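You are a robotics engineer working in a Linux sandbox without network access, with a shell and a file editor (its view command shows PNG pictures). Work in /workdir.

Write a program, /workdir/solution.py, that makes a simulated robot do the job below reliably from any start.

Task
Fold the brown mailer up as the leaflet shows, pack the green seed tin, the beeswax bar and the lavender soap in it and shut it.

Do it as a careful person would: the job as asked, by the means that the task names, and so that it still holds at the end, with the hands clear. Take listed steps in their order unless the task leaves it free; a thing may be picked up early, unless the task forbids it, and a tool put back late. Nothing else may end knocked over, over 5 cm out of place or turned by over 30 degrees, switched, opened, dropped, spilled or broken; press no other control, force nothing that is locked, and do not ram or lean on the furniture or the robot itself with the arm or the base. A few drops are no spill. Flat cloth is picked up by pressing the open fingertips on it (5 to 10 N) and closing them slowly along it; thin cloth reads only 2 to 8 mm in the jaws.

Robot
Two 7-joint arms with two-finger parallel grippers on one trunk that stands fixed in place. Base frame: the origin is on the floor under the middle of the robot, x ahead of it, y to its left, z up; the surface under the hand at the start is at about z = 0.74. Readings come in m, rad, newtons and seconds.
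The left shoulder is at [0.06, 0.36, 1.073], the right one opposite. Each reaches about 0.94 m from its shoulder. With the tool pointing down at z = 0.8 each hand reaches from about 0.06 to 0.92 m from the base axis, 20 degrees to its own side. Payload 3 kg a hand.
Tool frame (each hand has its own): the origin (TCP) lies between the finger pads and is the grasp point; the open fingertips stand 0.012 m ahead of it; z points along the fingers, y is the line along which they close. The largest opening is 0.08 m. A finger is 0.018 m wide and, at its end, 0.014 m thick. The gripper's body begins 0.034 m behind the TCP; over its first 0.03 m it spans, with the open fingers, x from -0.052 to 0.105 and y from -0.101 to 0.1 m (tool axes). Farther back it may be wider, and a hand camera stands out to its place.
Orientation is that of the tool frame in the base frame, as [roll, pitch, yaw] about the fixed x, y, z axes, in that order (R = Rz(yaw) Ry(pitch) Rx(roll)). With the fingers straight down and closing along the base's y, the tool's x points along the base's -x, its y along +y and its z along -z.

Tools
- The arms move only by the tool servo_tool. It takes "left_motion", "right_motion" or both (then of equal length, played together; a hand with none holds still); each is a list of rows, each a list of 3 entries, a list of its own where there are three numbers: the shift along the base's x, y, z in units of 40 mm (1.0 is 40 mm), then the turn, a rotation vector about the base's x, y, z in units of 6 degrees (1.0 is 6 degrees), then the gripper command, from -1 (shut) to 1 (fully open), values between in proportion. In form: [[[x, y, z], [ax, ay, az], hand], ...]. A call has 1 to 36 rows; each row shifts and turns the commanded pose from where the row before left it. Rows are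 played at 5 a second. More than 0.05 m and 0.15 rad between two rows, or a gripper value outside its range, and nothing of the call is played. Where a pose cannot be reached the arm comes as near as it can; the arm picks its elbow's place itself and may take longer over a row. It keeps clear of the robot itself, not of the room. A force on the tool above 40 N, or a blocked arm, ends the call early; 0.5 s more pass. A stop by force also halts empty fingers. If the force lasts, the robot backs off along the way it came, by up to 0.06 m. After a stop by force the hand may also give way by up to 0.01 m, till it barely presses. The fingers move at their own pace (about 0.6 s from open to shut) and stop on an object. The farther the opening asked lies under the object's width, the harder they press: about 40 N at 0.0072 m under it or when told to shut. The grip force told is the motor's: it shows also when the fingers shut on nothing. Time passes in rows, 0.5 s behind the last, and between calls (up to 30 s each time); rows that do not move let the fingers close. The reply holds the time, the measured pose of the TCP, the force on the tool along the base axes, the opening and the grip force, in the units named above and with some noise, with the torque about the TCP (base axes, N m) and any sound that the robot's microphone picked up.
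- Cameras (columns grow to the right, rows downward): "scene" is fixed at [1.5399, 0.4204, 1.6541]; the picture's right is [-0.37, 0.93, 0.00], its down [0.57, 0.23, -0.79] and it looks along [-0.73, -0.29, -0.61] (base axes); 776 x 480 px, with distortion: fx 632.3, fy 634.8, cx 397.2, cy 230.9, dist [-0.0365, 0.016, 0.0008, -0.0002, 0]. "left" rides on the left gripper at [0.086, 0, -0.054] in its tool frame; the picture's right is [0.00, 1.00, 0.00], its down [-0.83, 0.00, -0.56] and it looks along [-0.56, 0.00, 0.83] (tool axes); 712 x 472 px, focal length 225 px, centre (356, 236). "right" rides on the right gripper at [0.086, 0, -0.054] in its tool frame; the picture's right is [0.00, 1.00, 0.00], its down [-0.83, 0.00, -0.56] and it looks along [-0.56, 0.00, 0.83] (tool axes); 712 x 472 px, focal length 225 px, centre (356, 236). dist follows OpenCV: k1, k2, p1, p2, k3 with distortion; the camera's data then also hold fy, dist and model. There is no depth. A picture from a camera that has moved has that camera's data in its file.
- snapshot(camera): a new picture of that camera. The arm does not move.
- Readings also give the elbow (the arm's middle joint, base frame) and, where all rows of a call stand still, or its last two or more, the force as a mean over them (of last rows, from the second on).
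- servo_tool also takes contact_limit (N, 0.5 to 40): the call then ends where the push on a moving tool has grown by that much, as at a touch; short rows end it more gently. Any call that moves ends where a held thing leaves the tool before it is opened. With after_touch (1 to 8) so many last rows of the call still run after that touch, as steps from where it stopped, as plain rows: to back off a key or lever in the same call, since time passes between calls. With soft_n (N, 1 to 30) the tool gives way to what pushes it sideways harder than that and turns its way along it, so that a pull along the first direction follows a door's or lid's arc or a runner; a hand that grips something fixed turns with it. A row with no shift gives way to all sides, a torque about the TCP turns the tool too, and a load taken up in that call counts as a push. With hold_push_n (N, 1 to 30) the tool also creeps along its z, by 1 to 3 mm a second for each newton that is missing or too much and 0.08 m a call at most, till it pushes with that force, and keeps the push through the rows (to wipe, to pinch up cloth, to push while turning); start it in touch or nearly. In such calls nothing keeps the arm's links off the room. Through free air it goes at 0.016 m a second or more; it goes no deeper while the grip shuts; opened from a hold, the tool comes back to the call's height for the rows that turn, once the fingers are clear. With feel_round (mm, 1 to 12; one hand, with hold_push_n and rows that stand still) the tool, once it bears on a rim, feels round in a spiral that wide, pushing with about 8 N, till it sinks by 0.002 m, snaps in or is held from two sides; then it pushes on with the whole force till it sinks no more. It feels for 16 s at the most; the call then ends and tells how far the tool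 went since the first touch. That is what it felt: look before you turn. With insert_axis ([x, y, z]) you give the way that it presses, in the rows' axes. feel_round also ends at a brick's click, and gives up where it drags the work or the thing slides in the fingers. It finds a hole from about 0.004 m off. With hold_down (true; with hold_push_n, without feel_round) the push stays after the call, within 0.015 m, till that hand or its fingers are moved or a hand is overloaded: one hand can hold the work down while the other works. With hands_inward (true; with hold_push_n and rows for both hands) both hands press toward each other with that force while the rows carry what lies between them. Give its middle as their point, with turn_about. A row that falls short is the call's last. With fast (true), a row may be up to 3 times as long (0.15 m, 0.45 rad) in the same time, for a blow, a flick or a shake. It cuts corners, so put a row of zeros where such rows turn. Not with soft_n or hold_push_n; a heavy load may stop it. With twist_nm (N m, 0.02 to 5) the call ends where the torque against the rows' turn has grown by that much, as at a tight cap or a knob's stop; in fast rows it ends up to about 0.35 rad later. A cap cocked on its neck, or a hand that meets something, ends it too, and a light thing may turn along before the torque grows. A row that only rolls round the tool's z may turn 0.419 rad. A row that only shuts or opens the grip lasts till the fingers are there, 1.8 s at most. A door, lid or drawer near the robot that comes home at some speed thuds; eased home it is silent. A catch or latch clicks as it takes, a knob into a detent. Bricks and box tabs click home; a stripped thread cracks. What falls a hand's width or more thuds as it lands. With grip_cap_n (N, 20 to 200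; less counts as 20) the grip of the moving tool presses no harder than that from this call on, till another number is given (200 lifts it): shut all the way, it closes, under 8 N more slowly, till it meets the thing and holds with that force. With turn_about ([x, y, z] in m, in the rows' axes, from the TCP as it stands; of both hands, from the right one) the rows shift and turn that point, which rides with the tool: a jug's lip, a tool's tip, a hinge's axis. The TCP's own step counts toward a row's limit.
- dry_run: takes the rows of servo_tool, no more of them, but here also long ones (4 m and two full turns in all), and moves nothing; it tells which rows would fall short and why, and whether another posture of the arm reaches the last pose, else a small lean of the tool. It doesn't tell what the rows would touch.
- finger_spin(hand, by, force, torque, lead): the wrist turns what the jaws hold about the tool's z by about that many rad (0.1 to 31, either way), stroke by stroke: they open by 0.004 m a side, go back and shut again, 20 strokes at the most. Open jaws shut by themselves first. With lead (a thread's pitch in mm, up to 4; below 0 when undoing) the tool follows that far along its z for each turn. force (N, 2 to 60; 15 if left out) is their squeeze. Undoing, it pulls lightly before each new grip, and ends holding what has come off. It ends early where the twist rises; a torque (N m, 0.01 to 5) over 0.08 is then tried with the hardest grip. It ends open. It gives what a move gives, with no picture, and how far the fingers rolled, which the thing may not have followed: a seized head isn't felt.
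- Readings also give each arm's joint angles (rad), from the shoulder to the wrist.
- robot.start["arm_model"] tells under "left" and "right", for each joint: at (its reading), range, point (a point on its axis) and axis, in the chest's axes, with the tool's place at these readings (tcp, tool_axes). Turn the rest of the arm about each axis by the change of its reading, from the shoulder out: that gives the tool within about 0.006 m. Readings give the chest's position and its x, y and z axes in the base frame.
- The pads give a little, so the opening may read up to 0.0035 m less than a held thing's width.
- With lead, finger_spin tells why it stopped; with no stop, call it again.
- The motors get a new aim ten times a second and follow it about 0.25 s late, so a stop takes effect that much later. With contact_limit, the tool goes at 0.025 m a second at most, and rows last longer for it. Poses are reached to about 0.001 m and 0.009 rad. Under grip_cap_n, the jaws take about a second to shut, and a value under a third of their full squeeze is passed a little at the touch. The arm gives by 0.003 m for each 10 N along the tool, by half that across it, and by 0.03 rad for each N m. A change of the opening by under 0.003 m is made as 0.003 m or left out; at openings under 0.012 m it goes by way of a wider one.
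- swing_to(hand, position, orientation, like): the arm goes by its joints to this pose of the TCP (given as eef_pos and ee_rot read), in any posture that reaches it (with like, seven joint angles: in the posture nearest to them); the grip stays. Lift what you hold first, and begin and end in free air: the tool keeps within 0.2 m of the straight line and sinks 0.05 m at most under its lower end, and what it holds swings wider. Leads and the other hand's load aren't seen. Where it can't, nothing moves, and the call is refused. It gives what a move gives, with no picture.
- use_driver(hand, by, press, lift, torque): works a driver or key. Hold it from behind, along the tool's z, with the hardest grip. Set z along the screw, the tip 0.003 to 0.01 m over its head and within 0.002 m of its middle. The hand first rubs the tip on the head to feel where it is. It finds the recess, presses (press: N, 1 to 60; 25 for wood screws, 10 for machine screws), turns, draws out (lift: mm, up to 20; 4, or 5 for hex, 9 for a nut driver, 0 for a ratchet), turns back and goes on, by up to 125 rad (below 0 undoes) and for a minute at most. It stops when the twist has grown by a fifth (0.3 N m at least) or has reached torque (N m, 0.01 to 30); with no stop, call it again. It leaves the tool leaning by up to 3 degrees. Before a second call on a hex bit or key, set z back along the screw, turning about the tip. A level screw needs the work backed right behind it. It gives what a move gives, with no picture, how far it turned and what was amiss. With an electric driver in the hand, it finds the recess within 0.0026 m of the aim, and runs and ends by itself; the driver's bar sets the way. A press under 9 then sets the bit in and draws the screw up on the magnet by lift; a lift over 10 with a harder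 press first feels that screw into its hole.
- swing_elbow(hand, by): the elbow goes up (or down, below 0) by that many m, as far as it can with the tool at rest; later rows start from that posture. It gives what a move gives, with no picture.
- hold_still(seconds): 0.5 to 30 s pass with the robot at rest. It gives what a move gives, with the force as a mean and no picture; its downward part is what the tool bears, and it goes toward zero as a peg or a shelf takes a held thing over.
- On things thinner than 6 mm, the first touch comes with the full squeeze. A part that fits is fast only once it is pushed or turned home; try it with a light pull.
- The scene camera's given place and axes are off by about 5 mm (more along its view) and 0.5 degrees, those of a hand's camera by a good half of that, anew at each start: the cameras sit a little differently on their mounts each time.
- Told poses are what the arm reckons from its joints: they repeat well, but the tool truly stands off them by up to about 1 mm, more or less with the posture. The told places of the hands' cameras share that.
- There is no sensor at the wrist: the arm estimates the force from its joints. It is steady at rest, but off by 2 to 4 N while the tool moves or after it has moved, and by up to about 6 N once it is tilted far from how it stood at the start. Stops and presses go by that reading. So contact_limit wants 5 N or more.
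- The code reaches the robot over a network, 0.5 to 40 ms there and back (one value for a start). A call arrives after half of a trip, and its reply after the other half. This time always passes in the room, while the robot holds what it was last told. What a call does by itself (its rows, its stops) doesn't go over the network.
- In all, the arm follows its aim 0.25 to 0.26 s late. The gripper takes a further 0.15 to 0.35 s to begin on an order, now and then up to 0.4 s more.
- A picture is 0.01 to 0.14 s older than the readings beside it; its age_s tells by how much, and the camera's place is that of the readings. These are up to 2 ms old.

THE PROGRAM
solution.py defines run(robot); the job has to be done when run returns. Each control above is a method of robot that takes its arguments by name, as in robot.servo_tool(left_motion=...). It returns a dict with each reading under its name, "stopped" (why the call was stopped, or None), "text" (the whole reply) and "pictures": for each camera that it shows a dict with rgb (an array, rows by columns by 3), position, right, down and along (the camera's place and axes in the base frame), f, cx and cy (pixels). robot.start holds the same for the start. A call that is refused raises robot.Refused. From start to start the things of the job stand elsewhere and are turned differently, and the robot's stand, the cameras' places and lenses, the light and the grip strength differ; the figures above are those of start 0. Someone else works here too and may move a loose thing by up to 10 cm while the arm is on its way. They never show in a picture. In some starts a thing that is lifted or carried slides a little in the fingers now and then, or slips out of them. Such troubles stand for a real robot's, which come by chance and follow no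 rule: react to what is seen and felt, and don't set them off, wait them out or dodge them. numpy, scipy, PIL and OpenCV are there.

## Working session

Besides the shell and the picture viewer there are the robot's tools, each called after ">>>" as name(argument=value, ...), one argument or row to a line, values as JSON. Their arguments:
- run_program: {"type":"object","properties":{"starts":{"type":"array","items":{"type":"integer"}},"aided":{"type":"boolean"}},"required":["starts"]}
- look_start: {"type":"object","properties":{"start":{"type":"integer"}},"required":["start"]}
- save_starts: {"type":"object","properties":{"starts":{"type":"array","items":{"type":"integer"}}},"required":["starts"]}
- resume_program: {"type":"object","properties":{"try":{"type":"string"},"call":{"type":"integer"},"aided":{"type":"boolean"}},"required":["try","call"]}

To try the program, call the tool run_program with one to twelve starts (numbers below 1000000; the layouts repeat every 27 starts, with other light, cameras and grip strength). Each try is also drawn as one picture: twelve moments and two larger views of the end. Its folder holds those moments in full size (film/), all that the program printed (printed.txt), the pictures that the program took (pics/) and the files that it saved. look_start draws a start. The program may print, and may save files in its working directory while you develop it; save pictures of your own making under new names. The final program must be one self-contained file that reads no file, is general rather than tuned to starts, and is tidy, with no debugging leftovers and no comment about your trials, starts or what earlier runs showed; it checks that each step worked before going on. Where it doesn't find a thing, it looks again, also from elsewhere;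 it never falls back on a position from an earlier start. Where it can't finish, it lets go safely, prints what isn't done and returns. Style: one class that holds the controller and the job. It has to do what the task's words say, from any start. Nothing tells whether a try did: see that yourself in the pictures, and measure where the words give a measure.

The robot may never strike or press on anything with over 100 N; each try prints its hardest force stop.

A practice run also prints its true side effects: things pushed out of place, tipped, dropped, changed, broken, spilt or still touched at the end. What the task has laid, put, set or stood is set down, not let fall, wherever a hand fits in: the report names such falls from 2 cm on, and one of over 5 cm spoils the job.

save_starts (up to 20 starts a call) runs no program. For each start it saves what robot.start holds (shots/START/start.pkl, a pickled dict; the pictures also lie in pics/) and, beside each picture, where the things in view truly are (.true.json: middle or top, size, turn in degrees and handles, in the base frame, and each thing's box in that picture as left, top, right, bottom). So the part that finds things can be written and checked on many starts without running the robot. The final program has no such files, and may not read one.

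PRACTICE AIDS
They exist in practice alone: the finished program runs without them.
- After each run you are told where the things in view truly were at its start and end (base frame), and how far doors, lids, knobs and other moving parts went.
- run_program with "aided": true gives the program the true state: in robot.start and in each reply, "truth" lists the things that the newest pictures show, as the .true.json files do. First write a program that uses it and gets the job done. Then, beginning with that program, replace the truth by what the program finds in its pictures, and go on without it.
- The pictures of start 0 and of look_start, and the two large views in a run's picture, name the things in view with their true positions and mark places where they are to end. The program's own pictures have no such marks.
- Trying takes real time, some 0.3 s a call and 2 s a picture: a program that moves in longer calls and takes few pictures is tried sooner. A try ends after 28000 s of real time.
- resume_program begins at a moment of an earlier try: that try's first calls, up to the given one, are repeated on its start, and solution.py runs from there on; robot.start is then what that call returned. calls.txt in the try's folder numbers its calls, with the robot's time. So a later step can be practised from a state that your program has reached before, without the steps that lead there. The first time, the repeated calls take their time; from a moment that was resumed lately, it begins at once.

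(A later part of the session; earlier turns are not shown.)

>>> run_program(
  starts=[132,133,139,140,211,204],
  aided=true,
)

```text
start 132: the program ran to its end; ended at 1412 s after 892 calls; force stops 0; side effects: none; picture: runs/098_start132/film.png
truly, at the start (base frame, m): brown mailer middle [0.573, -0.05, 0.741], turned 29.0 degrees; green seed tin middle [0.815, 0.108, 0.748], turned -62.0 degrees; brown mailer inside top [0.571, -0.047, 0.743], turned 29.0 degrees; beeswax bar middle [0.866, -0.021, 0.748], turned 130.0 degrees; lavender soap middle [0.274, 0.087, 0.749], turned 59.0 degrees; mailer leaflet middle [0.569, -0.328, 0.873], turned -169.0 degrees; brown mailer front wall middle [0.611, -0.12, 0.741], turned to 0.0 degrees (shut 90.0, open 0.0); brown mailer left front ear middle [0.512, -0.173, 0.741], turned to -0.0 degrees (shut 90.0, open 0.0); brown mailer right front ear middle [0.709, -0.065, 0.741], turned to -0.0 degrees (shut 90.0, open 0.0); brown mailer left outer wall middle [0.465, -0.109, 0.741], turned to -0.0 degrees (shut 90.0, open 0.0); brown mailer left wall top middle [0.437, -0.124, 0.741], turned to -0.0 degrees (shut 90.0, open 0.0); brown mailer left inner wall middle [0.409, -0.14, 0.741], turned to -0.0 degrees (shut 90.0, open 0.0); brown mailer right lid wing middle [0.587, 0.14, 0.741], turned to 0.0 degrees (shut 90.0, open 0.0); brown mailer right outer wall middle [0.68, 0.009, 0.741], turned to -0.0 degrees (shut 90.0, open 0.0); brown mailer back wall middle [0.534, 0.021, 0.741], turned to -0.0 degrees (shut 90.0, open 0.0); brown mailer right wall top middle [0.709, 0.024, 0.741], turned to -0.0 degrees (shut 90.0, open 0.0)
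truly, at the end (base frame, m): brown mailer middle [0.563, -0.043, 0.741], turned 0.0 degrees; mailer leaflet middle [0.569, -0.328, 0.873], turned -169.0 degrees; brown mailer left wall top middle [0.472, -0.043, 0.8], turned to 89.8 degrees (shut 90.0, open 0.0); brown mailer back wall middle [0.563, 0.008, 0.771], turned to 90.9 degrees (shut 90.0, open 0.0); brown mailer front wall middle [0.563, -0.094, 0.77], turned to 89.4 degrees (shut 90.0, open 0.0); brown mailer lid middle [0.563, -0.042, 0.797], turned to 91.5 degrees (shut 90.0, open 0.0); brown mailer left lid wing middle [0.482, -0.042, 0.776], turned to 94.5 degrees (shut 90.0, open 0.0); brown mailer left outer wall middle [0.469, -0.043, 0.771], turned to 89.5 degrees (shut 90.0, open 0.0); brown mailer right wall top middle [0.653, -0.042, 0.8], turned to 89.9 degrees (shut 90.0, open 0.0); brown mailer right inner wall middle [0.649, -0.042, 0.771], turned to 89.3 degrees (shut 90.0, open 0.0); brown mailer right outer wall middle [0.656, -0.042, 0.771], turned to 89.5 degrees (shut 90.0, open 0.0)
truly, parts that move: brown mailer front wall turns from 90 (shut) to 0 (open) degrees: 0 at the start, 0 to 145.5 on the way, 89.4 at the end; brown mailer left front ear turns from 90 (shut) to 0 (open) degrees: -0 at the start, -20.8 to 164.9 on the way, 89.7 at the end; brown mailer right front ear turns from 90 (shut) to 0 (open) degrees: -0 at the start, -20.8 to 163.3 on the way, 89.5 at the end; brown mailer left outer wall turns from 90 (shut) to 0 (open) degrees: -0 at the start, -0 to 90.8 on the way, 89.5 at the end; brown mailer left wall top turns from 90 (shut) to 0 (open) degrees: -0 at the start, -0 to 96.9 on the way, 89.8 at the end; brown mailer left inner wall turns from 90 (shut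) to 0 (open) degrees: -0 at the start, -0 to 101.7 on the way, 89.5 at the end; brown mailer right lid wing turns from 90 (shut) to 0 (open) degrees: 0 at the start, -1.1 to 157.3 on the way, 93.7 at the end; brown mailer right outer wall turns from 90 (shut) to 0 (open) degrees: -0 at the start, -0 to 90.7 on the way, 89.5 at the end
making room: could not take hold of the beeswax bar
packing the green seed tin: laid beside [-26.5 -92.   28. ] -90
packing the beeswax bar: laid beside [ -42.6 -106.6   28. ] -35
packing the beeswax bar: stopped (left hand): the held thing left the tool; the commanded pose is now the measured one
packing the beeswax bar: the beeswax bar slipped out of the jaws
packing the lavender soap: laid beside [-142  -35   28] -90
The mailer is folded, packed and shut.

start 133: the program ran to its end; ended at 1618 s after 1019 calls; force stops 2, the hardest at 40 N; side effects: none; picture: runs/098_start133/film.png
truly, at the start (base frame, m): brown mailer middle [0.589, 0.232, 0.741], turned 22.0 degrees; green seed tin middle [0.917, 0.14, 0.748], turned -47.0 degrees; brown mailer inside top [0.588, 0.236, 0.743], turned 22.0 degrees; beeswax bar middle [0.875, 0.278, 0.748], turned -87.0 degrees; lavender soap middle [0.344, 0.261, 0.749], turned -139.0 degrees; mailer leaflet middle [0.602, -0.114, 0.873], turned -177.0 degrees; brown mailer lid middle [0.53, 0.38, 0.741], turned to -0.0 degrees (shut 90.0, open 0.0); brown mailer tuck flap middle [0.502, 0.45, 0.741], turned to -0.0 degrees (shut 90.0, open 0.0); brown mailer right lid wing middle [0.626, 0.419, 0.741], turned to 0.0 degrees (shut 90.0, open 0.0); brown mailer back wall middle [0.559, 0.307, 0.741], turned to -0.0 degrees (shut 90.0, open 0.0); brown mailer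 right back ear middle [0.664, 0.347, 0.741], turned to 0.0 degrees (shut 90.0, open 0.0); brown mailer left lid wing middle [0.434, 0.342, 0.741], turned to 0.0 degrees (shut 90.0, open 0.0); brown mailer front wall middle [0.619, 0.158, 0.741], turned to 0.0 degrees (shut 90.0, open 0.0); brown mailer left front ear middle [0.514, 0.117, 0.741], turned to -0.0 degrees (shut 90.0, open 0.0); brown mailer left back ear middle [0.456, 0.264, 0.741], turned to 0.0 degrees (shut 90.0, open 0.0); brown mailer right outer wall middle [0.703, 0.278, 0.741], turned to -0.0 degrees (shut 90.0, open 0.0)
truly, at the end (base frame, m): mailer leaflet middle [0.602, -0.114, 0.873], turned -177.0 degrees; brown mailer back wall middle [0.478, 0.228, 0.771], turned to 90.9 degrees (shut 90.0, open 0.0); brown mailer front wall middle [0.478, 0.126, 0.77], turned to 89.4 degrees (shut 90.0, open 0.0); brown mailer lid middle [0.478, 0.178, 0.797], turned to 91.5 degrees (shut 90.0, open 0.0); brown mailer left wall top middle [0.388, 0.177, 0.799], turned to 90.6 degrees (shut 90.0, open 0.0); brown mailer right wall top middle [0.568, 0.177, 0.8], turned to 88.3 degrees (shut 90.0, open 0.0); brown mailer left inner wall middle [0.391, 0.177, 0.771], turned to 88.7 degrees (shut 90.0, open 0.0); brown mailer left outer wall middle [0.384, 0.177, 0.771], turned to 89.5 degrees (shut 90.0, open 0.0); brown mailer right lid wing middle [0.558, 0.179, 0.776], turned to 93.9 degrees (shut 90.0, open 0.0); brown mailer right inner wall middle [0.564, 0.177, 0.772], turned to 91.0 degrees (shut 90.0, open 0.0); brown mailer right outer wall middle [0.571, 0.177, 0.771], turned to 89.5 degrees (shut 90.0, open 0.0)
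truly, parts that move: brown mailer lid turns from 90 (shut) to 0 (open) degrees: -0 at the start, -45 to 91.5 on the way, 91.5 at the end; brown mailer tuck flap turns from 90 (shut) to 0 (open) degrees: -0 at the start, -1.5 to 116 on the way, 88 at the end; brown mailer right lid wing turns from 90 (shut) to 0 (open) degrees: 0 at the start, -1.7 to 157.8 on the way, 93.9 at the end; brown mailer back wall turns from 90 (shut) to 0 (open) degrees: -0 at the start, -0 to 154.6 on the way, 90.9 at the end; brown mailer right back ear turns from 90 (shut) to 0 (open) degrees: 0 at the start, -52.8 to 163.7 on the way, 89.5 at the end; brown mailer left lid wing turns from 90 (shut) to 0 (open) degrees: 0 at the start, -0.5 to 157 on the way, 93.4 at the end; brown mailer front wall turns from 90 (shut) to 0 (open) degrees: 0 at the start, 0 to 145.5 on the way, 89.4 at the end; brown mailer left front ear turns from 90 (shut) to 0 (open) degrees: -0 at the start, -20.8 to 162.5 on the way, 89.6 at the end
locking the left wall: stopped in row 1 (left hand): the force on the tool passed its limit at 40 N (the readings are from after the stop); the commanded pose is now the measured one
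locking the right wall: the right hand is held back
folding the right wing: the fingers came down on the card
packing the green seed tin: laid beside [-45.2 -92.   28. ] -84
packing the beeswax bar: laid beside [  83.2 -107.3   28. ] -145
packing the lavender soap: laid beside [-142  -35   28] -90
packing the lavender soap: stopped (left hand): the held thing left the tool; the commanded pose is now the measured one
The mailer is folded, packed and shut.

start 139: the program ran to its end; ended at 1439 s after 883 calls; force stops 0; side effects: none; picture: runs/098_start139/film.png
truly, at the start (base frame, m): brown mailer middle [0.632, 0.202, 0.741], turned -95.0 degrees; green seed tin middle [0.825, 0.456, 0.748], turned -132.0 degrees; brown mailer inside top [0.636, 0.201, 0.743], turned -95.0 degrees; beeswax bar middle [0.713, 0.502, 0.748], turned 57.0 degrees; lavender soap middle [0.784, -0.059, 0.749], turned -104.0 degrees; brown mailer right inner wall middle [0.617, 0.016, 0.741], turned to -0.0 degrees (shut 90.0, open 0.0); brown mailer right front ear middle [0.544, 0.096, 0.741], turned to -0.0 degrees (shut 90.0, open 0.0); brown mailer right wall top middle [0.619, 0.047, 0.741], turned to -0.0 degrees (shut 90.0, open 0.0); brown mailer left front ear middle [0.562, 0.32, 0.741], turned to -0.0 degrees (shut 90.0, open 0.0); brown mailer right outer wall middle [0.622, 0.079, 0.741], turned to -0.0 degrees (shut 90.0, open 0.0); brown mailer left wall top middle [0.644, 0.356, 0.741], turned to -0.0 degrees (shut 90.0, open 0.0); brown mailer left inner wall middle [0.647, 0.387, 0.741], turned to -0.0 degrees (shut 90.0, open 0.0); brown mailer left outer wall middle [0.642, 0.324, 0.741], turned to -0.0 degrees (shut 90.0, open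 0.0); brown mailer front wall middle [0.552, 0.208, 0.741], turned to 0.0 degrees (shut 90.0, open 0.0); brown mailer right back ear middle [0.701, 0.083, 0.741], turned to 0.0 degrees (shut 90.0, open 0.0); brass wing nut middle [0.628, 0.585, 0.764], turned -90.0 degrees
truly, at the end (base frame, m): brown mailer left wall top middle [0.567, 0.008, 0.8], turned to 88.6 degrees (shut 90.0, open 0.0); brown mailer left lid wing middle [0.577, 0.01, 0.777], turned to 95.4 degrees (shut 90.0, open 0.0); brown mailer back wall middle [0.657, 0.06, 0.771], turned to 90.6 degrees (shut 90.0, open 0.0); brown mailer left outer wall middle [0.563, 0.008, 0.771], turned to 89.5 degrees (shut 90.0, open 0.0); brown mailer left inner wall middle [0.57, 0.008, 0.771], turned to 90.7 degrees (shut 90.0, open 0.0); brown mailer front wall middle [0.657, -0.043, 0.77], turned to 89.4 degrees (shut 90.0, open 0.0); brown mailer lid middle [0.657, 0.01, 0.798], turned to 91.3 degrees (shut 90.0, open 0.0); brown mailer tuck flap middle [0.657, -0.04, 0.771], turned to 88.2 degrees (shut 90.0, open 0.0); brown mailer right wall top middle [0.747, 0.01, 0.8], turned to 88.2 degrees (shut 90.0, open 0.0); brown mailer right inner wall middle [0.743, 0.01, 0.772], turned to 91.0 degrees (shut 90.0, open 0.0); brown mailer right outer wall middle [0.75, 0.01, 0.771], turned to 89.5 degrees (shut 90.0, open 0.0)
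truly, parts that move: brown mailer right inner wall turns from 90 (shut) to 0 (open) degrees: -0 at the start, -0 to 107.1 on the way, 91 at the end; brown mailer right front ear turns from 90 (shut) to 0 (open) degrees: -0 at the start, -19.3 to 160.9 on the way, 89.4 at the end; brown mailer right wall top turns from 90 (shut) to 0 (open) degrees: -0 at the start, -0 to 99 on the way, 88.2 at the end; brown mailer left front ear turns from 90 (shut) to 0 (open) degrees: -0 at the start, -19.3 to 162.7 on the way, 89.4 at the end; brown mailer right outer wall turns from 90 (shut) to 0 (open) degrees: -0 at the start, -0 to 90.6 on the way, 89.5 at the end; brown mailer left wall top turns from 90 (shut) to 0 (open) degrees: -0 at the start, -0.8 to 90.9 on the way, 88.6 at the end; brown mailer left inner wall turns from 90 (shut) to 0 (open) degrees: -0 at the start, -0.4 to 111.3 on the way, 90.7 at the end; brown mailer left outer wall turns from 90 (shut) to 0 (open) degrees: -0 at the start, -0.1 to 91.1 on the way, 89.5 at the end
creasing the back wall: stopped in row 19 (right hand): the held thing left the tool; the commanded pose is now the measured one
creasing the back wall: the mailer is not to be made out
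creasing the back wall: the card clings to the right hand
packing the green seed tin: laid beside [-16.9 -92.   28. ] -100
packing the green seed tin: the green seed tin slipped out of the jaws
packing the beeswax bar: laid beside [ -56.1 -110.1   28. ] -35
packing the lavender soap: laid beside [-142  -35   28] -90
The mailer is folded, packed and shut.

start 140: the program ran to its end; ended at 1239 s after 746 calls; force stops 1, the hardest at 40 N; side effects: none; picture: runs/098_start140/film.png
truly, at the start (base frame, m): brown mailer middle [0.7, 0.003, 0.741], turned 104.0 degrees; green seed tin middle [0.863, 0.087, 0.748], turned -116.0 degrees; brown mailer inside top [0.696, 0.002, 0.743], turned 104.0 degrees; beeswax bar middle [0.889, -0.113, 0.748], turned -174.0 degrees; lavender soap middle [0.322, 0.147, 0.749], turned 72.0 degrees; brown mailer right inner wall middle [0.654, 0.184, 0.741], turned to -0.0 degrees (shut 90.0, open 0.0); brown mailer right wall top middle [0.662, 0.153, 0.741], turned to -0.0 degrees (shut 90.0, open 0.0); brown mailer right back ear middle [0.595, 0.093, 0.741], turned to 0.0 degrees (shut 90.0, open 0.0); brown mailer right outer wall middle [0.67, 0.122, 0.741], turned to -0.0 degrees (shut 90.0, open 0.0); brown mailer right lid wing middle [0.519, 0.064, 0.741], turned to 0.0 degrees (shut 90.0, open 0.0); mailer leaflet middle [0.519, -0.369, 0.873], turned -179.0 degrees; brown mailer left lid wing middle [0.57, -0.136, 0.741], turned to 0.0 degrees (shut 90.0, open 0.0); brown mailer right front ear middle [0.749, 0.131, 0.741], turned to -0.0 degrees (shut 90.0, open 0.0); brown mailer left back ear middle [0.65, -0.125, 0.741], turned to 0.0 degrees (shut 90.0, open 0.0); brown mailer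 back wall middle [0.621, -0.017, 0.741], turned to -0.0 degrees (shut 90.0, open 0.0); brown mailer lid middle [0.545, -0.036, 0.741], turned to -0.0 degrees (shut 90.0, open 0.0)
truly, at the end (base frame, m): brown mailer middle [0.695, 0.067, 0.741], turned -91.0 degrees; green seed tin middle [0.695, 0.021, 0.751], turned 178.0 degrees; brown mailer inside top [0.699, 0.067, 0.743], turned -91.0 degrees; beeswax bar middle [0.695, 0.118, 0.751], turned -2.0 degrees; lavender soap middle [0.586, 0.014, 0.749], turned -127.0 degrees; brown mailer right lid wing middle [0.741, -0.015, 0.854], turned to 91.4 degrees (shut 90.0, open 0.0); brown mailer left lid wing middle [0.744, 0.147, 0.854], turned to 91.7 degrees (shut 90.0, open 0.0); mailer leaflet middle [0.519, -0.369, 0.873], turned -179.0 degrees; brown mailer right wall top middle [0.693, -0.023, 0.8], turned to 89.1 degrees (shut 90.0, open 0.0); brown mailer left wall top middle [0.697, 0.157, 0.8], turned to 88.0 degrees (shut 90.0, open 0.0); brown mailer tuck flap middle [0.765, 0.065, 0.915], turned to 50.8 degrees (shut 90.0, open 0.0); brown mailer right outer wall middle [0.693, -0.027, 0.771], turned to 89.5 degrees (shut 90.0, open 0.0); brown mailer left outer wall middle [0.697, 0.161, 0.771], turned to 89.5 degrees (shut 90.0, open 0.0); brown mailer right inner wall middle [0.693, -0.019, 0.771], turned to 90.2 degrees (shut 90.0, open 0.0); brown mailer left inner wall middle [0.697, 0.153, 0.772], turned to 91.3 degrees (shut 90.0, open 0.0); brown mailer left back ear middle [0.726, 0.156, 0.769], turned to 89.4 degrees (shut 90.0, open 0.0)
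truly, parts that move: brown mailer right inner wall turns from 90 (shut) to 0 (open) degrees: -0 at the start, -0 to 108.4 on the way, 90.2 at the end; brown mailer right wall top turns from 90 (shut) to 0 (open) degrees: -0 at the start, -0 to 98.8 on the way, 89.1 at the end; brown mailer right back ear turns from 90 (shut) to 0 (open) degrees: 0 at the start, -37.1 to 161.1 on the way, 89.4 at the end; brown mailer right outer wall turns from 90 (shut) to 0 (open) degrees: -0 at the start, -0 to 90.6 on the way, 89.5 at the end; brown mailer right lid wing turns from 90 (shut) to 0 (open) degrees: 0 at the start, -0.7 to 153.7 on the way, 91.4 at the end; brown mailer left lid wing turns from 90 (shut) to 0 (open) degrees: 0 at the start, 0 to 154 on the way, 91.7 at the end; brown mailer right front ear turns from 90 (shut) to 0 (open) degrees: -0 at the start, -21 to 165.3 on the way, 89.5 at the end; brown mailer left back ear turns from 90 (shut) to 0 (open) degrees: 0 at the start, -37.1 to 161.5 on the way, 89.4 at the end
packing the green seed tin: laid beside [142 -35  28] -90
packing the beeswax bar: laid beside [ 42.9 -92.   28. ] -87
packing the lavender soap: laid beside [  55.7 -106.7   28. ] -35
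packing the lavender soap: no free way for the left hand
packing the lavender soap: no free way for the left hand
packing the lavender soap: no free way for the left hand
packing the lavender soap: no free way for the left hand
packing the lavender soap: no free way for the left hand
packing the lavender soap: no free way for the left hand
packing the lavender soap: no free way for the left hand
Not done: packing the lavender soap, shutting the lid

start 211: the program ran to its end; ended at 1425 s after 856 calls; force stops 0; side effects: none; picture: runs/098_start211/film.png
truly, at the start (base frame, m): brown mailer middle [0.56, -0.015, 0.741], turned 165.0 degrees; green seed tin middle [0.812, 0.056, 0.748], turned -166.0 degrees; brown mailer inside top [0.558, -0.019, 0.743], turned 165.0 degrees; beeswax bar middle [0.827, -0.176, 0.748], turned -148.0 degrees; lavender soap middle [0.308, -0.119, 0.749], turned -3.0 degrees; mailer leaflet middle [0.553, -0.383, 0.873], turned 175.0 degrees; brown mailer tuck flap middle [0.499, -0.242, 0.741], turned to -0.0 degrees (shut 90.0, open 0.0); brown mailer lid middle [0.518, -0.169, 0.741], turned to -0.0 degrees (shut 90.0, open 0.0); brown mailer left lid wing middle [0.618, -0.196, 0.741], turned to 0.0 degrees (shut 90.0, open 0.0); brown mailer right lid wing middle [0.419, -0.143, 0.741], turned to 0.0 degrees (shut 90.0, open 0.0); brown mailer back wall middle [0.539, -0.093, 0.741], turned to -0.0 degrees (shut 90.0, open 0.0); brown mailer left back ear middle [0.648, -0.121, 0.741], turned to 0.0 degrees (shut 90.0, open 0.0); brown mailer right back ear middle [0.43, -0.063, 0.741], turned to 0.0 degrees (shut 90.0, open 0.0); brown mailer right front ear middle [0.471, 0.09, 0.741],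 turned to -0.0 degrees (shut 90.0, open 0.0); brown mailer front wall middle [0.58, 0.062, 0.741], turned to 0.0 degrees (shut 90.0, open 0.0); brown mailer left outer wall middle [0.678, -0.047, 0.741], turned to -0.0 degrees (shut 90.0, open 0.0)
truly, at the end (base frame, m): brown mailer middle [0.838, -0.03, 0.741], turned -97.0 degrees; green seed tin middle [0.836, -0.087, 0.751], turned 4.0 degrees; beeswax bar middle [0.859, 0.001, 0.751], turned 172.0 degrees; lavender soap middle [0.82, -0.041, 0.772], turned -111.0 degrees; mailer leaflet middle [0.553, -0.383, 0.873], turned 175.0 degrees; brown mailer right wall top middle [0.827, -0.119, 0.799], turned to 91.7 degrees (shut 90.0, open 0.0); brown mailer right lid wing middle [0.879, -0.116, 0.854], turned to 94.7 degrees (shut 90.0, open 0.0); brown mailer right outer wall middle [0.827, -0.123, 0.771], turned to 89.5 degrees (shut 90.0, open 0.0); brown mailer left wall top middle [0.85, 0.06, 0.8], turned to 89.0 degrees (shut 90.0, open 0.0); brown mailer right inner wall middle [0.828, -0.116, 0.771], turned to 87.6 degrees (shut 90.0, open 0.0); brown mailer front wall middle [0.787, -0.023, 0.77], turned to 90.0 degrees (shut 90.0, open 0.0)
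truly, parts that move: brown mailer tuck flap turns from 90 (shut) to 0 (open) degrees: -0 at the start, -1.9 to 88.2 on the way, 51.1 at the end; brown mailer lid turns from 90 (shut) to 0 (open) degrees: -0 at the start, -48.8 to 1.1 on the way, -22.8 at the end; brown mailer left lid wing turns from 90 (shut) to 0 (open) degrees: 0 at the start, -0.2 to 158.6 on the way, 94.6 at the end; brown mailer right lid wing turns from 90 (shut) to 0 (open) degrees: 0 at the start, -0.6 to 159.9 on the way, 94.7 at the end; brown mailer back wall turns from 90 (shut) to 0 (open) degrees: -0 at the start, -0 to 150.5 on the way, 90.1 at the end; brown mailer left back ear turns from 90 (shut) to 0 (open) degrees: 0 at the start, -38.1 to 161.7 on the way, 89.6 at the end; brown mailer right back ear turns from 90 (shut) to 0 (open) degrees: 0 at the start, -38.1 to 162.7 on the way, 89.5 at the end; brown mailer right front ear turns from 90 (shut) to 0 (open) degrees: -0 at the start, -24.2 to 163.8 on the way, 89.7 at the end
packing the green seed tin: laid beside [142 -35  28] -90
packing the beeswax bar: laid beside [ 26.4 -92.   28. ] -87
packing the beeswax bar: a pose is out of reach
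packing the lavender soap: stopped (left hand): the held thing left the tool; the commanded pose is now the measured one
packing the lavender soap: a pose is out of reach
shutting the lid: the fingers came down on the card
shutting the lid: the fingers came down on the card
shutting the lid: the fingers came down on the card
shutting the lid: the fingers came down on the card
shutting the lid: the fingers came down on the card
shutting the lid: the fingers came down on the card
shutting the lid: the fingers came down on the card
shutting the lid: the fingers came down on the card
Not done: shutting the lid

start 204: the program ran to its end; ended at 1357 s after 836 calls; force stops 0; side effects: none; picture: runs/098_start204/film.png
truly, at the start (base frame, m): brown mailer middle [0.627, 0.125, 0.741], turned 64.0 degrees; green seed tin middle [0.925, 0.202, 0.748], turned 8.0 degrees; brown mailer inside top [0.623, 0.127, 0.743], turned 64.0 degrees; beeswax bar middle [0.826, 0.262, 0.748], turned -11.0 degrees; lavender soap middle [0.313, 0.192, 0.749], turned -170.0 degrees; mailer leaflet middle [0.7, -0.194, 0.873], turned -171.0 degrees; brown mailer left wall top middle [0.56, -0.015, 0.741], turned to -0.0 degrees (shut 90.0, open 0.0); brown mailer left inner wall middle [0.546, -0.043, 0.741], turned to -0.0 degrees (shut 90.0, open 0.0); brown mailer left outer wall middle [0.574, 0.015, 0.741], turned to -0.0 degrees (shut 90.0, open 0.0); brown mailer left front ear middle [0.65, -0.01, 0.741], turned to -0.0 degrees (shut 90.0, open 0.0); brown mailer left back ear middle [0.507, 0.058, 0.741], turned to 0.0 degrees (shut 90.0, open 0.0); brown mailer right lid wing middle [0.527, 0.287, 0.741], turned to 0.0 degrees (shut 90.0,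 open 0.0); brown mailer front wall middle [0.699, 0.091, 0.741], turned to 0.0 degrees (shut 90.0, open 0.0); brown mailer back wall middle [0.554, 0.16, 0.741], turned to -0.0 degrees (shut 90.0, open 0.0); brown mailer left lid wing middle [0.438, 0.101, 0.741], turned to 0.0 degrees (shut 90.0, open 0.0); brown mailer right back ear middle [0.604, 0.261, 0.741], turned to 0.0 degrees (shut 90.0, open 0.0)
truly, at the end (base frame, m): brown mailer middle [0.559, 0.111, 0.741], turned 0.0 degrees; mailer leaflet middle [0.7, -0.194, 0.873], turned -171.0 degrees; brown mailer left wall top middle [0.468, 0.11, 0.8], turned to 88.8 degrees (shut 90.0, open 0.0); brown mailer back wall middle [0.558, 0.162, 0.771], turned to 90.8 degrees (shut 90.0, open 0.0); brown mailer front wall middle [0.559, 0.059, 0.77], turned to 89.4 degrees (shut 90.0, open 0.0); brown mailer lid middle [0.559, 0.111, 0.798], turned to 91.5 degrees (shut 90.0, open 0.0); brown mailer tuck flap middle [0.559, 0.062, 0.77], turned to 88.0 degrees (shut 90.0, open 0.0); brown mailer left inner wall middle [0.472, 0.11, 0.771], turned to 90.5 degrees (shut 90.0, open 0.0); brown mailer left outer wall middle [0.465, 0.11, 0.771], turned to 89.5 degrees (shut 90.0, open 0.0); brown mailer right wall top middle [0.649, 0.111, 0.8], turned to 88.1 degrees (shut 90.0, open 0.0); brown mailer right lid wing middle [0.639, 0.112, 0.776], turned to 94.3 degrees (shut 90.0, open 0.0); brown mailer right inner wall middle [0.645, 0.111, 0.772], turned to 91.2 degrees (shut 90.0, open 0.0); brown mailer right outer wall middle [0.652, 0.111, 0.771], turned to 89.5 degrees (shut 90.0, open 0.0)
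truly, parts that move: brown mailer left wall top turns from 90 (shut) to 0 (open) degrees: -0 at the start, -0 to 95.9 on the way, 88.8 at the end; brown mailer left inner wall turns from 90 (shut) to 0 (open) degrees: -0 at the start, -0 to 110.2 on the way, 90.5 at the end; brown mailer left outer wall turns from 90 (shut) to 0 (open) degrees: -0 at the start, -0 to 90.9 on the way, 89.5 at the end; brown mailer left front ear turns from 90 (shut) to 0 (open) degrees: -0 at the start, -17.8 to 161.2 on the way, 89.5 at the end; brown mailer left back ear turns from 90 (shut) to 0 (open) degrees: 0 at the start, -47.3 to 162.5 on the way, 89.4 at the end; brown mailer right lid wing turns from 90 (shut) to 0 (open) degrees: 0 at the start, -1.4 to 158.3 on the way, 94.3 at the end; brown mailer front wall turns from 90 (shut) to 0 (open) degrees: 0 at the start, 0 to 144.4 on the way, 89.4 at the end; brown mailer back wall turns from 90 (shut) to 0 (open) degrees: -0 at the start, -0 to 153.1 on the way, 90.8 at the end
making room: stopped in row 17 (right hand): the held thing left the tool; the commanded pose is now the measured one
packing the green seed tin: laid beside [142 -35  28] -90
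packing the green seed tin: the green seed tin slipped out of the jaws
packing the beeswax bar: laid beside [ 24.3 -92.   28. ] -97
packing the lavender soap: laid beside [   3.6 -101.8   28. ] -145
The mailer is folded, packed and shut.
```

```bash
cd /workdir; for d in runs/098*; do echo $d; grep -h -E "TROUBLE|STAND_OFF|FAILED|REFUSED" $d/log.txt | grep -v "laid beside" | cut -c1-150 | head -9; ls $d | grep noway | head -3; done
```

```text
runs/098_start132
TROUBLE RuntimeError('could not take hold of the beeswax bar') pick:1076<clear_table:1109
STAND_OFF green seed tin awkward 2->2 from [608.5 101.8 -99.7] by [ 71.8 -70.9   0.1]
STAND_OFF beeswax bar awkward 48->2 from [680.2  30.8 -99.6] by [ 61.3 -60.3  -0.3]
TROUBLE RuntimeError('stopped (left hand): the held thing left the tool; the commanded pose is now the measured one') travel:532<travel:2037<come:549<
STAND_OFF beeswax bar awkward 54->2 from [741.8 -29.3 -99.9] by [ 48.2 -23.1 -10.2]
TROUBLE RuntimeError('the beeswax bar slipped out of the jaws') still_held:1081<put_in:1189<put_in:2032<pack:1163
STAND_OFF beeswax bar awkward 2->2 from [ 790.   -52.6 -110. ] by [0. 0. 0.]
STAND_OFF lavender soap awkward 58->2 from [ 790.   -53.5 -109.9] by [-142.6  -24.6   -0.4]
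runs/098_start133
TROUBLE RuntimeError('stopped in row 1 (left hand): the force on the tool passed its limit at 40 N (the readings are from after the stop); the command
TROUBLE RuntimeError('the right hand is held back') move:431<go:435<work:439<insist:1715<roll_side:1693
TROUBLE RuntimeError('the fingers came down on the card') take_hold:1294<fold_wing:1736
STAND_OFF green seed tin awkward 17->2 from [535.8 314.7 -98.9] by [  24.9 -143.4    0.1]
STAND_OFF beeswax bar awkward 47->2 from [560.6 171.3 -98.7] by [ 60.9 -48.3  -0. ]
STAND_OFF lavender soap awkward 58->2 from [621.9 122.1 -98.6] by [-215.9  -11.2    0.2]
TROUBLE RuntimeError('stopped (left hand): the held thing left the tool; the commanded pose is now the measured one') travel:532<travel:2037<come:549<
STAND_OFF lavender soap awkward 2->2 from [406.1 110.7 -98.3] by [-47.4   0.1  -0.2]
runs/098_start139
TROUBLE RuntimeError('stopped in row 19 (right hand): the held thing left the tool; the commanded pose is now the measured one') crease_back:1529
TROUBLE wide search [46, -8]
TROUBLE RuntimeError('the mailer is not to be made out') track:928<track:2000<track:929<track:2003<look:933<take_hold:1291<crease_back:1523
TROUBLE RuntimeError('the card clings to the right hand') let_go:484<crease_back:1534
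STAND_OFF green seed tin awkward 29->2 from [655.5  87.2 -90.5] by [ 85.4 -22.5  -0.2]
TROUBLE RuntimeError('the green seed tin slipped out of the jaws') still_held:1081<put_in:1189<put_in:2032<pack:1163
STAND_OFF green seed tin awkward 2->2 from [741.3  64.8 -90.6] by [0. 0. 0.]
STAND_OFF beeswax bar awkward 50->2 from [741.1  64.3 -90.6] by [  -9.7 -154.6   -0.2]
STAND_OFF lavender soap awkward 3->2 from [731.3 -90.2 -90.9] by [14.4 97.   0.3]
runs/098_start140
STAND_OFF green seed tin awkward 56->2 from [610.7  67.2 -91.7] by [-0.1 72.   0.1]
STAND_OFF beeswax bar awkward 2->2 from [610.8 139.1 -91.6] by [ 83.1 -71.9   0.4]
TROUBLE RuntimeError('no free way for the left hand') travel:541<travel:2037<travel:545<travel:2037<come:549<take_hold:1290<carry:1346<stand_off:1175<
TROUBLE RuntimeError('no free way for the left hand') travel:541<travel:2037<travel:545<travel:2037<come:549<take_hold:1290<carry:1346<stand_off:1175<
TROUBLE RuntimeError('no free way for the left hand') travel:541<travel:2037<travel:545<travel:2037<come:549<take_hold:1290<carry:1346<stand_off:1175<
TROUBLE RuntimeError('no free way for the left hand') travel:541<travel:2037<travel:545<travel:2037<come:549<take_hold:1290<carry:1346<stand_off:1175<
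TROUBLE RuntimeError('no free way for the left hand') travel:541<travel:2037<travel:545<travel:2037<come:549<take_hold:1290<carry:1346<stand_off:1175<
TROUBLE RuntimeError('no free way for the left hand') travel:541<travel:2037<travel:545<travel:2037<come:549<take_hold:1290<carry:1346<stand_off:1175<
TROUBLE RuntimeError('no free way for the left hand') travel:541<travel:2037<travel:545<travel:2037<come:549<take_hold:1290<carry:1346<stand_off:1175<
noway692.pkl
noway700.pkl
noway708.pkl
runs/098_start204
TROUBLE RuntimeError('stopped in row 17 (right hand): the held thing left the tool; the commanded pose is now the measured one') still_held:1083<clear
STAND_OFF green seed tin awkward 57->2 from [ 613.2  218.5 -100.5] by [-240.2   12.5   -9.7]
TROUBLE RuntimeError('the green seed tin slipped out of the jaws') still_held:1081<put_in:1189<put_in:2032<pack:1163
STAND_OFF green seed tin awkward 2->2 from [ 373.1  231.1 -110.1] by [0. 0. 0.]
STAND_OFF beeswax bar awkward 3->2 from [ 373.2  231.  -110.1] by [ 84.7 -36.2   0. ]
STAND_OFF lavender soap awkward 46->2 from [ 458.1  194.8 -110.1] by [ 49.8 -84.5  -0.1]
runs/098_start211
STAND_OFF green seed tin awkward 50->2 from [611.4  75.7 -87.6] by [142.6 -36.    0.2]
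STAND_OFF beeswax bar awkward 2->2 from [754.3  40.1 -87.3] by [ 83.5 -69.2  -9.5]
TROUBLE ValueError('a pose is out of reach') move:412<go:435<work:439<put_in:1192<put_in:2032<pack:1163
TROUBLE RuntimeError('stopped (left hand): the held thing left the tool; the commanded pose is now the measured one') travel:532<travel:2037<come:549<
STAND_OFF lavender soap awkward 2->2 from [838.8 -29.3 -97.4] by [0. 0. 0.]
TROUBLE ValueError('a pose is out of reach') move:412<go:435<work:439<put_in:1192<put_in:2032<pack:1163
TROUBLE RuntimeError('the fingers came down on the card') take_hold:1294<carry:1346<settle:1317<shut:1772
TROUBLE RuntimeError('the fingers came down on the card') take_hold:1294<carry:1346<settle:1317<shut:1772
TROUBLE RuntimeError('the fingers came down on the card') take_hold:1294<carry:1346<settle:1317<shut:1772
```

```bash
cd /workdir && ls && wc -l src/*.py && cat src/e_goods.py
```

```text
__pycache__
arm.py
bak
build.sh
card.py
dbg.py
dbg2.py
dev_tail.py
ed.py
exp_all.py
exp_cling.py
exp_close.py
exp_close2.py
exp_ears.py
exp_pack.py
exp_side2.py
exp_sides.py
exp_tuck.py
exp_walls.py
exp_wings.py
geo.py
job.py
last.sh
lg.sh
lib.py
lk.sh
lock_tail.py
mall.sh
mkdev.sh
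mkexp.sh
mklock.sh
mock.py
off.py
ov.py
pics
q.py
rect.py
rp.py
runs
sh.py
shots
sm.sh
solution.py
src
start0
t.py
t0.py
t1.py
t10.py
t11.py
t12.py
t2.py
t3.py
t4.py
t5.py
t6.py
t7.py
t8.py
t9.py
tab.py
tab2.py
x1.py
x2.py
   152 src/a_head.py
   412 src/b_core.py
   236 src/c_see.py
   179 src/d_track.py
   225 src/e_goods.py
   638 src/f_fold.py
    70 src/g_main.py
  1912 total
    # ------------------------------------------------------------------ choosing where to work

    def stations(self, poses, outline, yaw, near, but=(), stay=0, swivels=(0, -10, 10)):
        """Places and turns of the mailer, close to these, at which the hands can take their poses; the best first.

        The poses (by hand) and the outline, which has to stay clear, are given about the mailer.
        """
        steps = np.arange(-240, 241, 12)
        places = near + np.array([(x, y, 0) for x in steps for y in steps])
        places = places[self.at(self.support, places) > 45]
        options = []
        for turned in yaw + np.array(swivels):
            spin = turn(z=turned)
            fit = np.minimum(self.room(places[:, None] + np.array(outline) @ spin.T, but).min(1) / 20, 1)
            for hand, way in poses.items():
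                for tip, axes, *gap in way:
                    tips, axes = places + spin @ tip, spin @ axes
                    outward = np.linalg.norm((tips - SHOULDER[hand])[:, :2], axis=1)
                    reach = np.minimum(self.spare_reach(hand, tips, axes), outward - 300)
                    fit = np.min([fit, reach / 25, self.hand_room(tips, axes, *gap, but=but) / 16,
                                  self.at(self.support, tips) / 25 + (tip[2] > 7)], 0)
            score = 100 * fit + self.at(self.support, places).clip(0, 120) / 2.5
            score -= np.linalg.norm((places - near) * (2, 1, 0), axis=1) / 8 + abs(turned - yaw) / 1.5
            score += stay * (turned == yaw) * (places == near).all(1)
            options += zip(score, places, itertools.repeat(turned))
        return sorted(options, key=lambda option: -option[0])

    def first_free(self, stations):
        """The best of these places and turns, given that the card must not shove anything on its way there."""
        card, best = self.local(self.card_points()), (-np.inf,)
        for score, place, yaw in stations:
            if score < best[0]:
                break
            shift, by = place - self.centre, wrap(yaw - self.yaw)
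            room = min(self.room(self.centre + t * shift + card @ turn(z=self.yaw + t * by).T).min()
                       for t in np.linspace(0.15, 1, 8))
            best = max(best, (score - 10 * max(0, 10 - room), place, yaw), key=lambda option: option[0])
        return best[1:]

    # ------------------------------------------------------------------ the goods

    def grips(self, name, leans, place=None):
        """Ways to take one of the goods, as it lies or at another place: cost, hand, world pose and the width in the jaws."""
        centre, yaw = place or self.goods[name]
        size = GOODS[name][0]
        card = self.card_points()
        card = np.c_[card, np.zeros(len(card))][card[:, 2] > 8]
        options = []
        for quarter, lean, skew, inset in itertools.product(range(4), leans, (0, -12, 12, -24, 24), (0, 9, 16)):
            width, span = size[1 - quarter % 2], size[quarter % 2]
            gap = min(80, width + 22 + abs(skew) / 2)
            if lean > 0 and (quarter % 2 or skew or inset) or quarter % 2 and (abs(skew) > 12 or inset > span / 2 - 7):
                continue
            spin = turn(z=yaw + 90 * quarter)
            axes = spin @ turn(z=skew) @ down(0, 0, lean)
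            tip = centre + spin @ (-inset, 0, 6.4 + 4.5 * sin(abs(lean))) + 5 * axes[:, 2] * (1, 1, 0)
            from_card = self.apart(self.hand_at(tip, axes, gap), card).min() if len(card) else np.inf
            room = min(self.hand_room(tip, axes, gap, but=[name]), from_card)
            cost = 0.3 * abs(lean) + 0.6 * abs(skew) + inset + 8 * (quarter % 2) + 3 * max(0, 12 - room)
            for hand in HANDS:
                spare = self.spare_reach(hand, tip, axes)
                across = max(0, -SIDE[hand] * centre[1]) / 20
                options.append((cost + across + max(0, 25 - spare) ** 2 / 12, hand, (tip, axes, gap), width))
        return sorted(options, key=lambda option: option[0])

    def pick(self, name, leans, then=()):
        """Take one of the goods with a hand that can then take these poses. Returns it, and its pose about the good."""
        later = {hand: self.effort(hand, then) if then else 0 for hand in HANDS}
        for _ in range(5):
            grips = self.grips(name, leans)
            options = [(cost + (later[hand] + self.effort(hand, [raised(pose, 70), pose])) / 3, hand, pose, width)
                       for side in HANDS for cost, hand, pose, width in [grip for grip in grips if grip[1] == side][:4]]
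            _, hand, (tip, axes, gap), width = min(options, key=lambda option: option[0])
            centre, yaw = self.goods[name]
            hold = (tip - centre) @ turn(z=yaw), turn(z=-yaw) @ axes, gap

            def pose():
                centre, yaw = self.goods[name]
                return centre + turn(z=yaw) @ hold[0], turn(z=yaw) @ hold[1], gap

            self.make_way(hand)
            self.travel(hand, raised(pose(), 70), pose())
            if self.look_at_good(name, hand) > 25:
                continue
            self.go(hand, raised(pose(), 24), step=15)
            if self.look_at_good(name, hand) < 6 and not self.go(hand, pose(), step=6, contact_limit=8) \
                    and self.look_at_good(name, hand) < 6:
                self.grip(hand, 0, 20)
                self.shift(hand, 12 * UP, step=6)
                if abs(self.opening(hand) - width + 1) < 4.5:
                    self.held = name
                    return hand, hold
                self.shift(hand, -12 * UP, step=6, contact_limit=6)
                self.grip(hand, gap)
            self.rise(hand, 70)
            self.look_at_good(name, hand)
        raise RuntimeError(f"could not take hold of the {name}")

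    def still_held(self, hand, stop):
        """Check after a move that the jaws have not lost what they carry."""
        if self.opening(hand) < 25:
            raise RuntimeError(f"the {self.held} slipped out of the jaws")
        if stop:
            raise RuntimeError(stop)

    def set_down(self, hand):
        """Lower what a hand holds till it rests, let it go and rise."""
        tip, axes = self.aim[hand]
        lowest = np.array([*tip[:2], 4 + 4.5 * np.hypot(*axes[:2, 2])])
        for _ in range(3):
            if not self.go(hand, (lowest, axes), step=4, contact_limit=6) or self.pose(hand)[0][2] < lowest[2] + 8:
                break
        self.grip(hand, self.opening(hand) + 16)
        self.rise(hand, 60)

    def awkward(self, name, place=None):
        """What it costs to take one of the goods in the way that it is packed."""
        return self.grips(name, (5,), place)[0][0]

    def in_the_way(self):
        return [name for name, (centre, _) in self.goods.items()
                if name not in self.stowed and (self.at(self.siding, centre) < 30 or self.awkward(name) > 45)]

    def clear_table(self):
        """Move the goods out of the way of the work; one that lies far off is drawn nearer first, if that helps."""
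        for _ in range(2 * len(GOODS)):
            if not self.in_the_way():
                break
            name = min(self.in_the_way(), key=lambda name: np.linalg.norm(self.goods[name][0]))
            hand, hold = self.pick(name, (0, -15, -28, -36, -42))
            lean, options = np.degrees(np.arccos(min(1, -hold[1][2, 2]))), []
            for rank, spot in enumerate(self.spots(hand, lean)):
                options += [(cost + 6 * rank, *more) for cost, *more in self.carries(hand, hold, spot)]
                if min(option[0] for option in options) < 40:
                    break
            _, way, place = min(options, key=lambda option: option[0])
            self.still_held(hand, self.go(hand, *way[:-1], raised(way[-1], 10), step=25))
            self.set_down(hand)
            if lean < 10 or np.linalg.norm(place[0] - self.goods[name][0]) < 20:
                self.stowed.add(name)
            self.goods[name], self.held = place, None
            self.look_at_good(name, hand)
        self.review()

    def spots(self, hand, lean):
        """Free places for what a hand holds, the best first: beside the work and then, for a leaning hand, on the way there."""
        others = [np.linalg.norm(PLANE - centre, axis=2) - 84 for name, (centre, _) in self.goods.items() if name != self.held]
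        reach, away = np.linalg.norm(GRID - SHOULDER[hand][:2], axis=2), np.linalg.norm(PLANE - self.work_place[0], axis=2)
        free = np.min([self.support - 38, self.room(PLANE, GOODS) - 90, *others], 0)
        beside = np.min([free, self.siding - 40, reach - 330 - 9 * lean, 740 - reach, 420 - away], 0)
        beside = beside.clip(None, 4) - (reach + 2 * away) / 300
        nearer = np.minimum(free, 690 - reach).clip(None, 4) - np.linalg.norm(PLANE - self.goods[self.held][0], axis=2) / 100
        for score in [beside] * 4 + [nearer] * 2:
            if score is beside and lean > 10 and score.max() < -5 or score is nearer and lean < 10:
                continue
            spot = PLANE[np.unravel_index(score.argmax(), score.shape)]
            yield spot + 3 * self.at(self.footprint(), spot) * UP
            score[np.linalg.norm(PLANE - spot, axis=2) < 60] = -np.inf

    def carries(self, hand, hold, spot):
        """Ways to carry what a hand holds low over the table to a spot: cost, poses, and how it then lies."""
        centre, yaw = self.goods[self.held]
        around = self.surroundings(hand)
        bend = (self.work_place[0] - (centre + spot) / 2) * (np.linalg.norm(spot - centre) > 250)
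        for by in sorted(range(-180, 181, 30), key=abs):
            way = []
            for t, rise in [(t, 36) for t in np.linspace(0, 1, 10)] + [(1, 0), (1, 60)]:
                spin = turn(z=yaw + by * np.clip(2 * t - 0.2, 0, 1))
                way.append((centre + (spot - centre) * t + 2 * t * (1 - t) * bend + spin @ hold[0] + rise * UP, spin @ hold[1]))
            legs = [(np.linspace(start, end, 6), axes) for (start, _), (end, axes) in zip(way, way[1:])]
            room = min(min(self.hand_room(tips, axes, hold[2] - 10).min(), self.room(tips).min() - 30) for tips, axes in legs[1:])
            cost = abs(by) / 15 + min(self.awkward(self.held, (spot, yaw + by)), 80)
            cost += 1000 - room if room < 8 else self.follow(hand, self.joints(hand), way, around)[0]
            yield cost, way[:-1], (spot, yaw + by)
            if cost < 15:
                return

    def pack(self, name):
        """Put one of the goods in the mailer, unless it lies there; from then on it is part of it."""
        def inside():
            return (np.abs(self.local(self.goods[name][0])[:2]) < (75, 40)).all()

        if not inside():
            self.put_in(name)
        if inside():
            del self.goods[name]

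    def stand_off(self, name, poses):
        """Carry the mailer away from one of the goods where its walls would be in the way of the gripper or its camera."""
        def distance(place, yaw):
            offset = (self.goods[name][0] - place) @ turn(z=yaw)
            return np.linalg.norm((np.abs(offset[:2] - (0, 20)) - (96, 75)).clip(0))

        if distance(self.centre, self.yaw) < 105:
            stations = self.stations(poses, BOX, self.yaw, self.centre)
            self.carry(*self.first_free(station for station in stations if distance(*station[1:]) > 118))
            self.review()

    def put_in(self, name):
        """Set one of the goods down in the mailer and slide it to its place, clear of the next one."""
        side, release, rest = PLACES[name]
        width = GOODS[name][0][1]
        axes = down(-90, -5)
        over, low = (np.array([release, -4.0, 100]), axes), (np.array([release, 1, 17 if side else 22.5]), axes)
        start, end = (release - side * (width / 2 + 22), rest - side * (width / 2 + 12))
        slide = [(np.array([x, 1, 17]), axes) for x in (start, end, end - side * 8)]
        out = [(np.array([0, y, z]), axes) for y, z in ((-4, 70), (-4, 120), (-34, 150))]
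        self.stand_off(name, {hand: [over, low] for hand in HANDS})
        hand, _ = self.pick(name, (5,), [self.world(pose) for pose in (over, low, *slide[:2], out[-1])])
        self.still_held(hand, self.rise(hand, 70))
        self.come(hand, (np.array([release, -45.0, 105]), axes), over, low, *slide[:2], out[-1])
        self.look()
        self.still_held(hand, self.work(hand, over, raised(low, 20), step=15))
        self.work(hand, low, step=5, contact_limit=8)
        self.grip(hand, width + 7)
        self.work(hand, raised(low, 15), step=5)
        if side:
            self.work(hand, raised(slide[0], 15), step=10)
            self.grip(hand, 0)
            self.work(hand, *slide, step=5)
        self.work(hand, *out[:2], step=20)
        self.goods[name], self.held = (self.centre + turn(z=self.yaw) @ (rest, 0, 3), self.yaw + 90), None
        self.look_at_good(name, hand)
        self.shift(hand, turn(z=self.yaw) @ (out[2][0] - out[1][0]))
```

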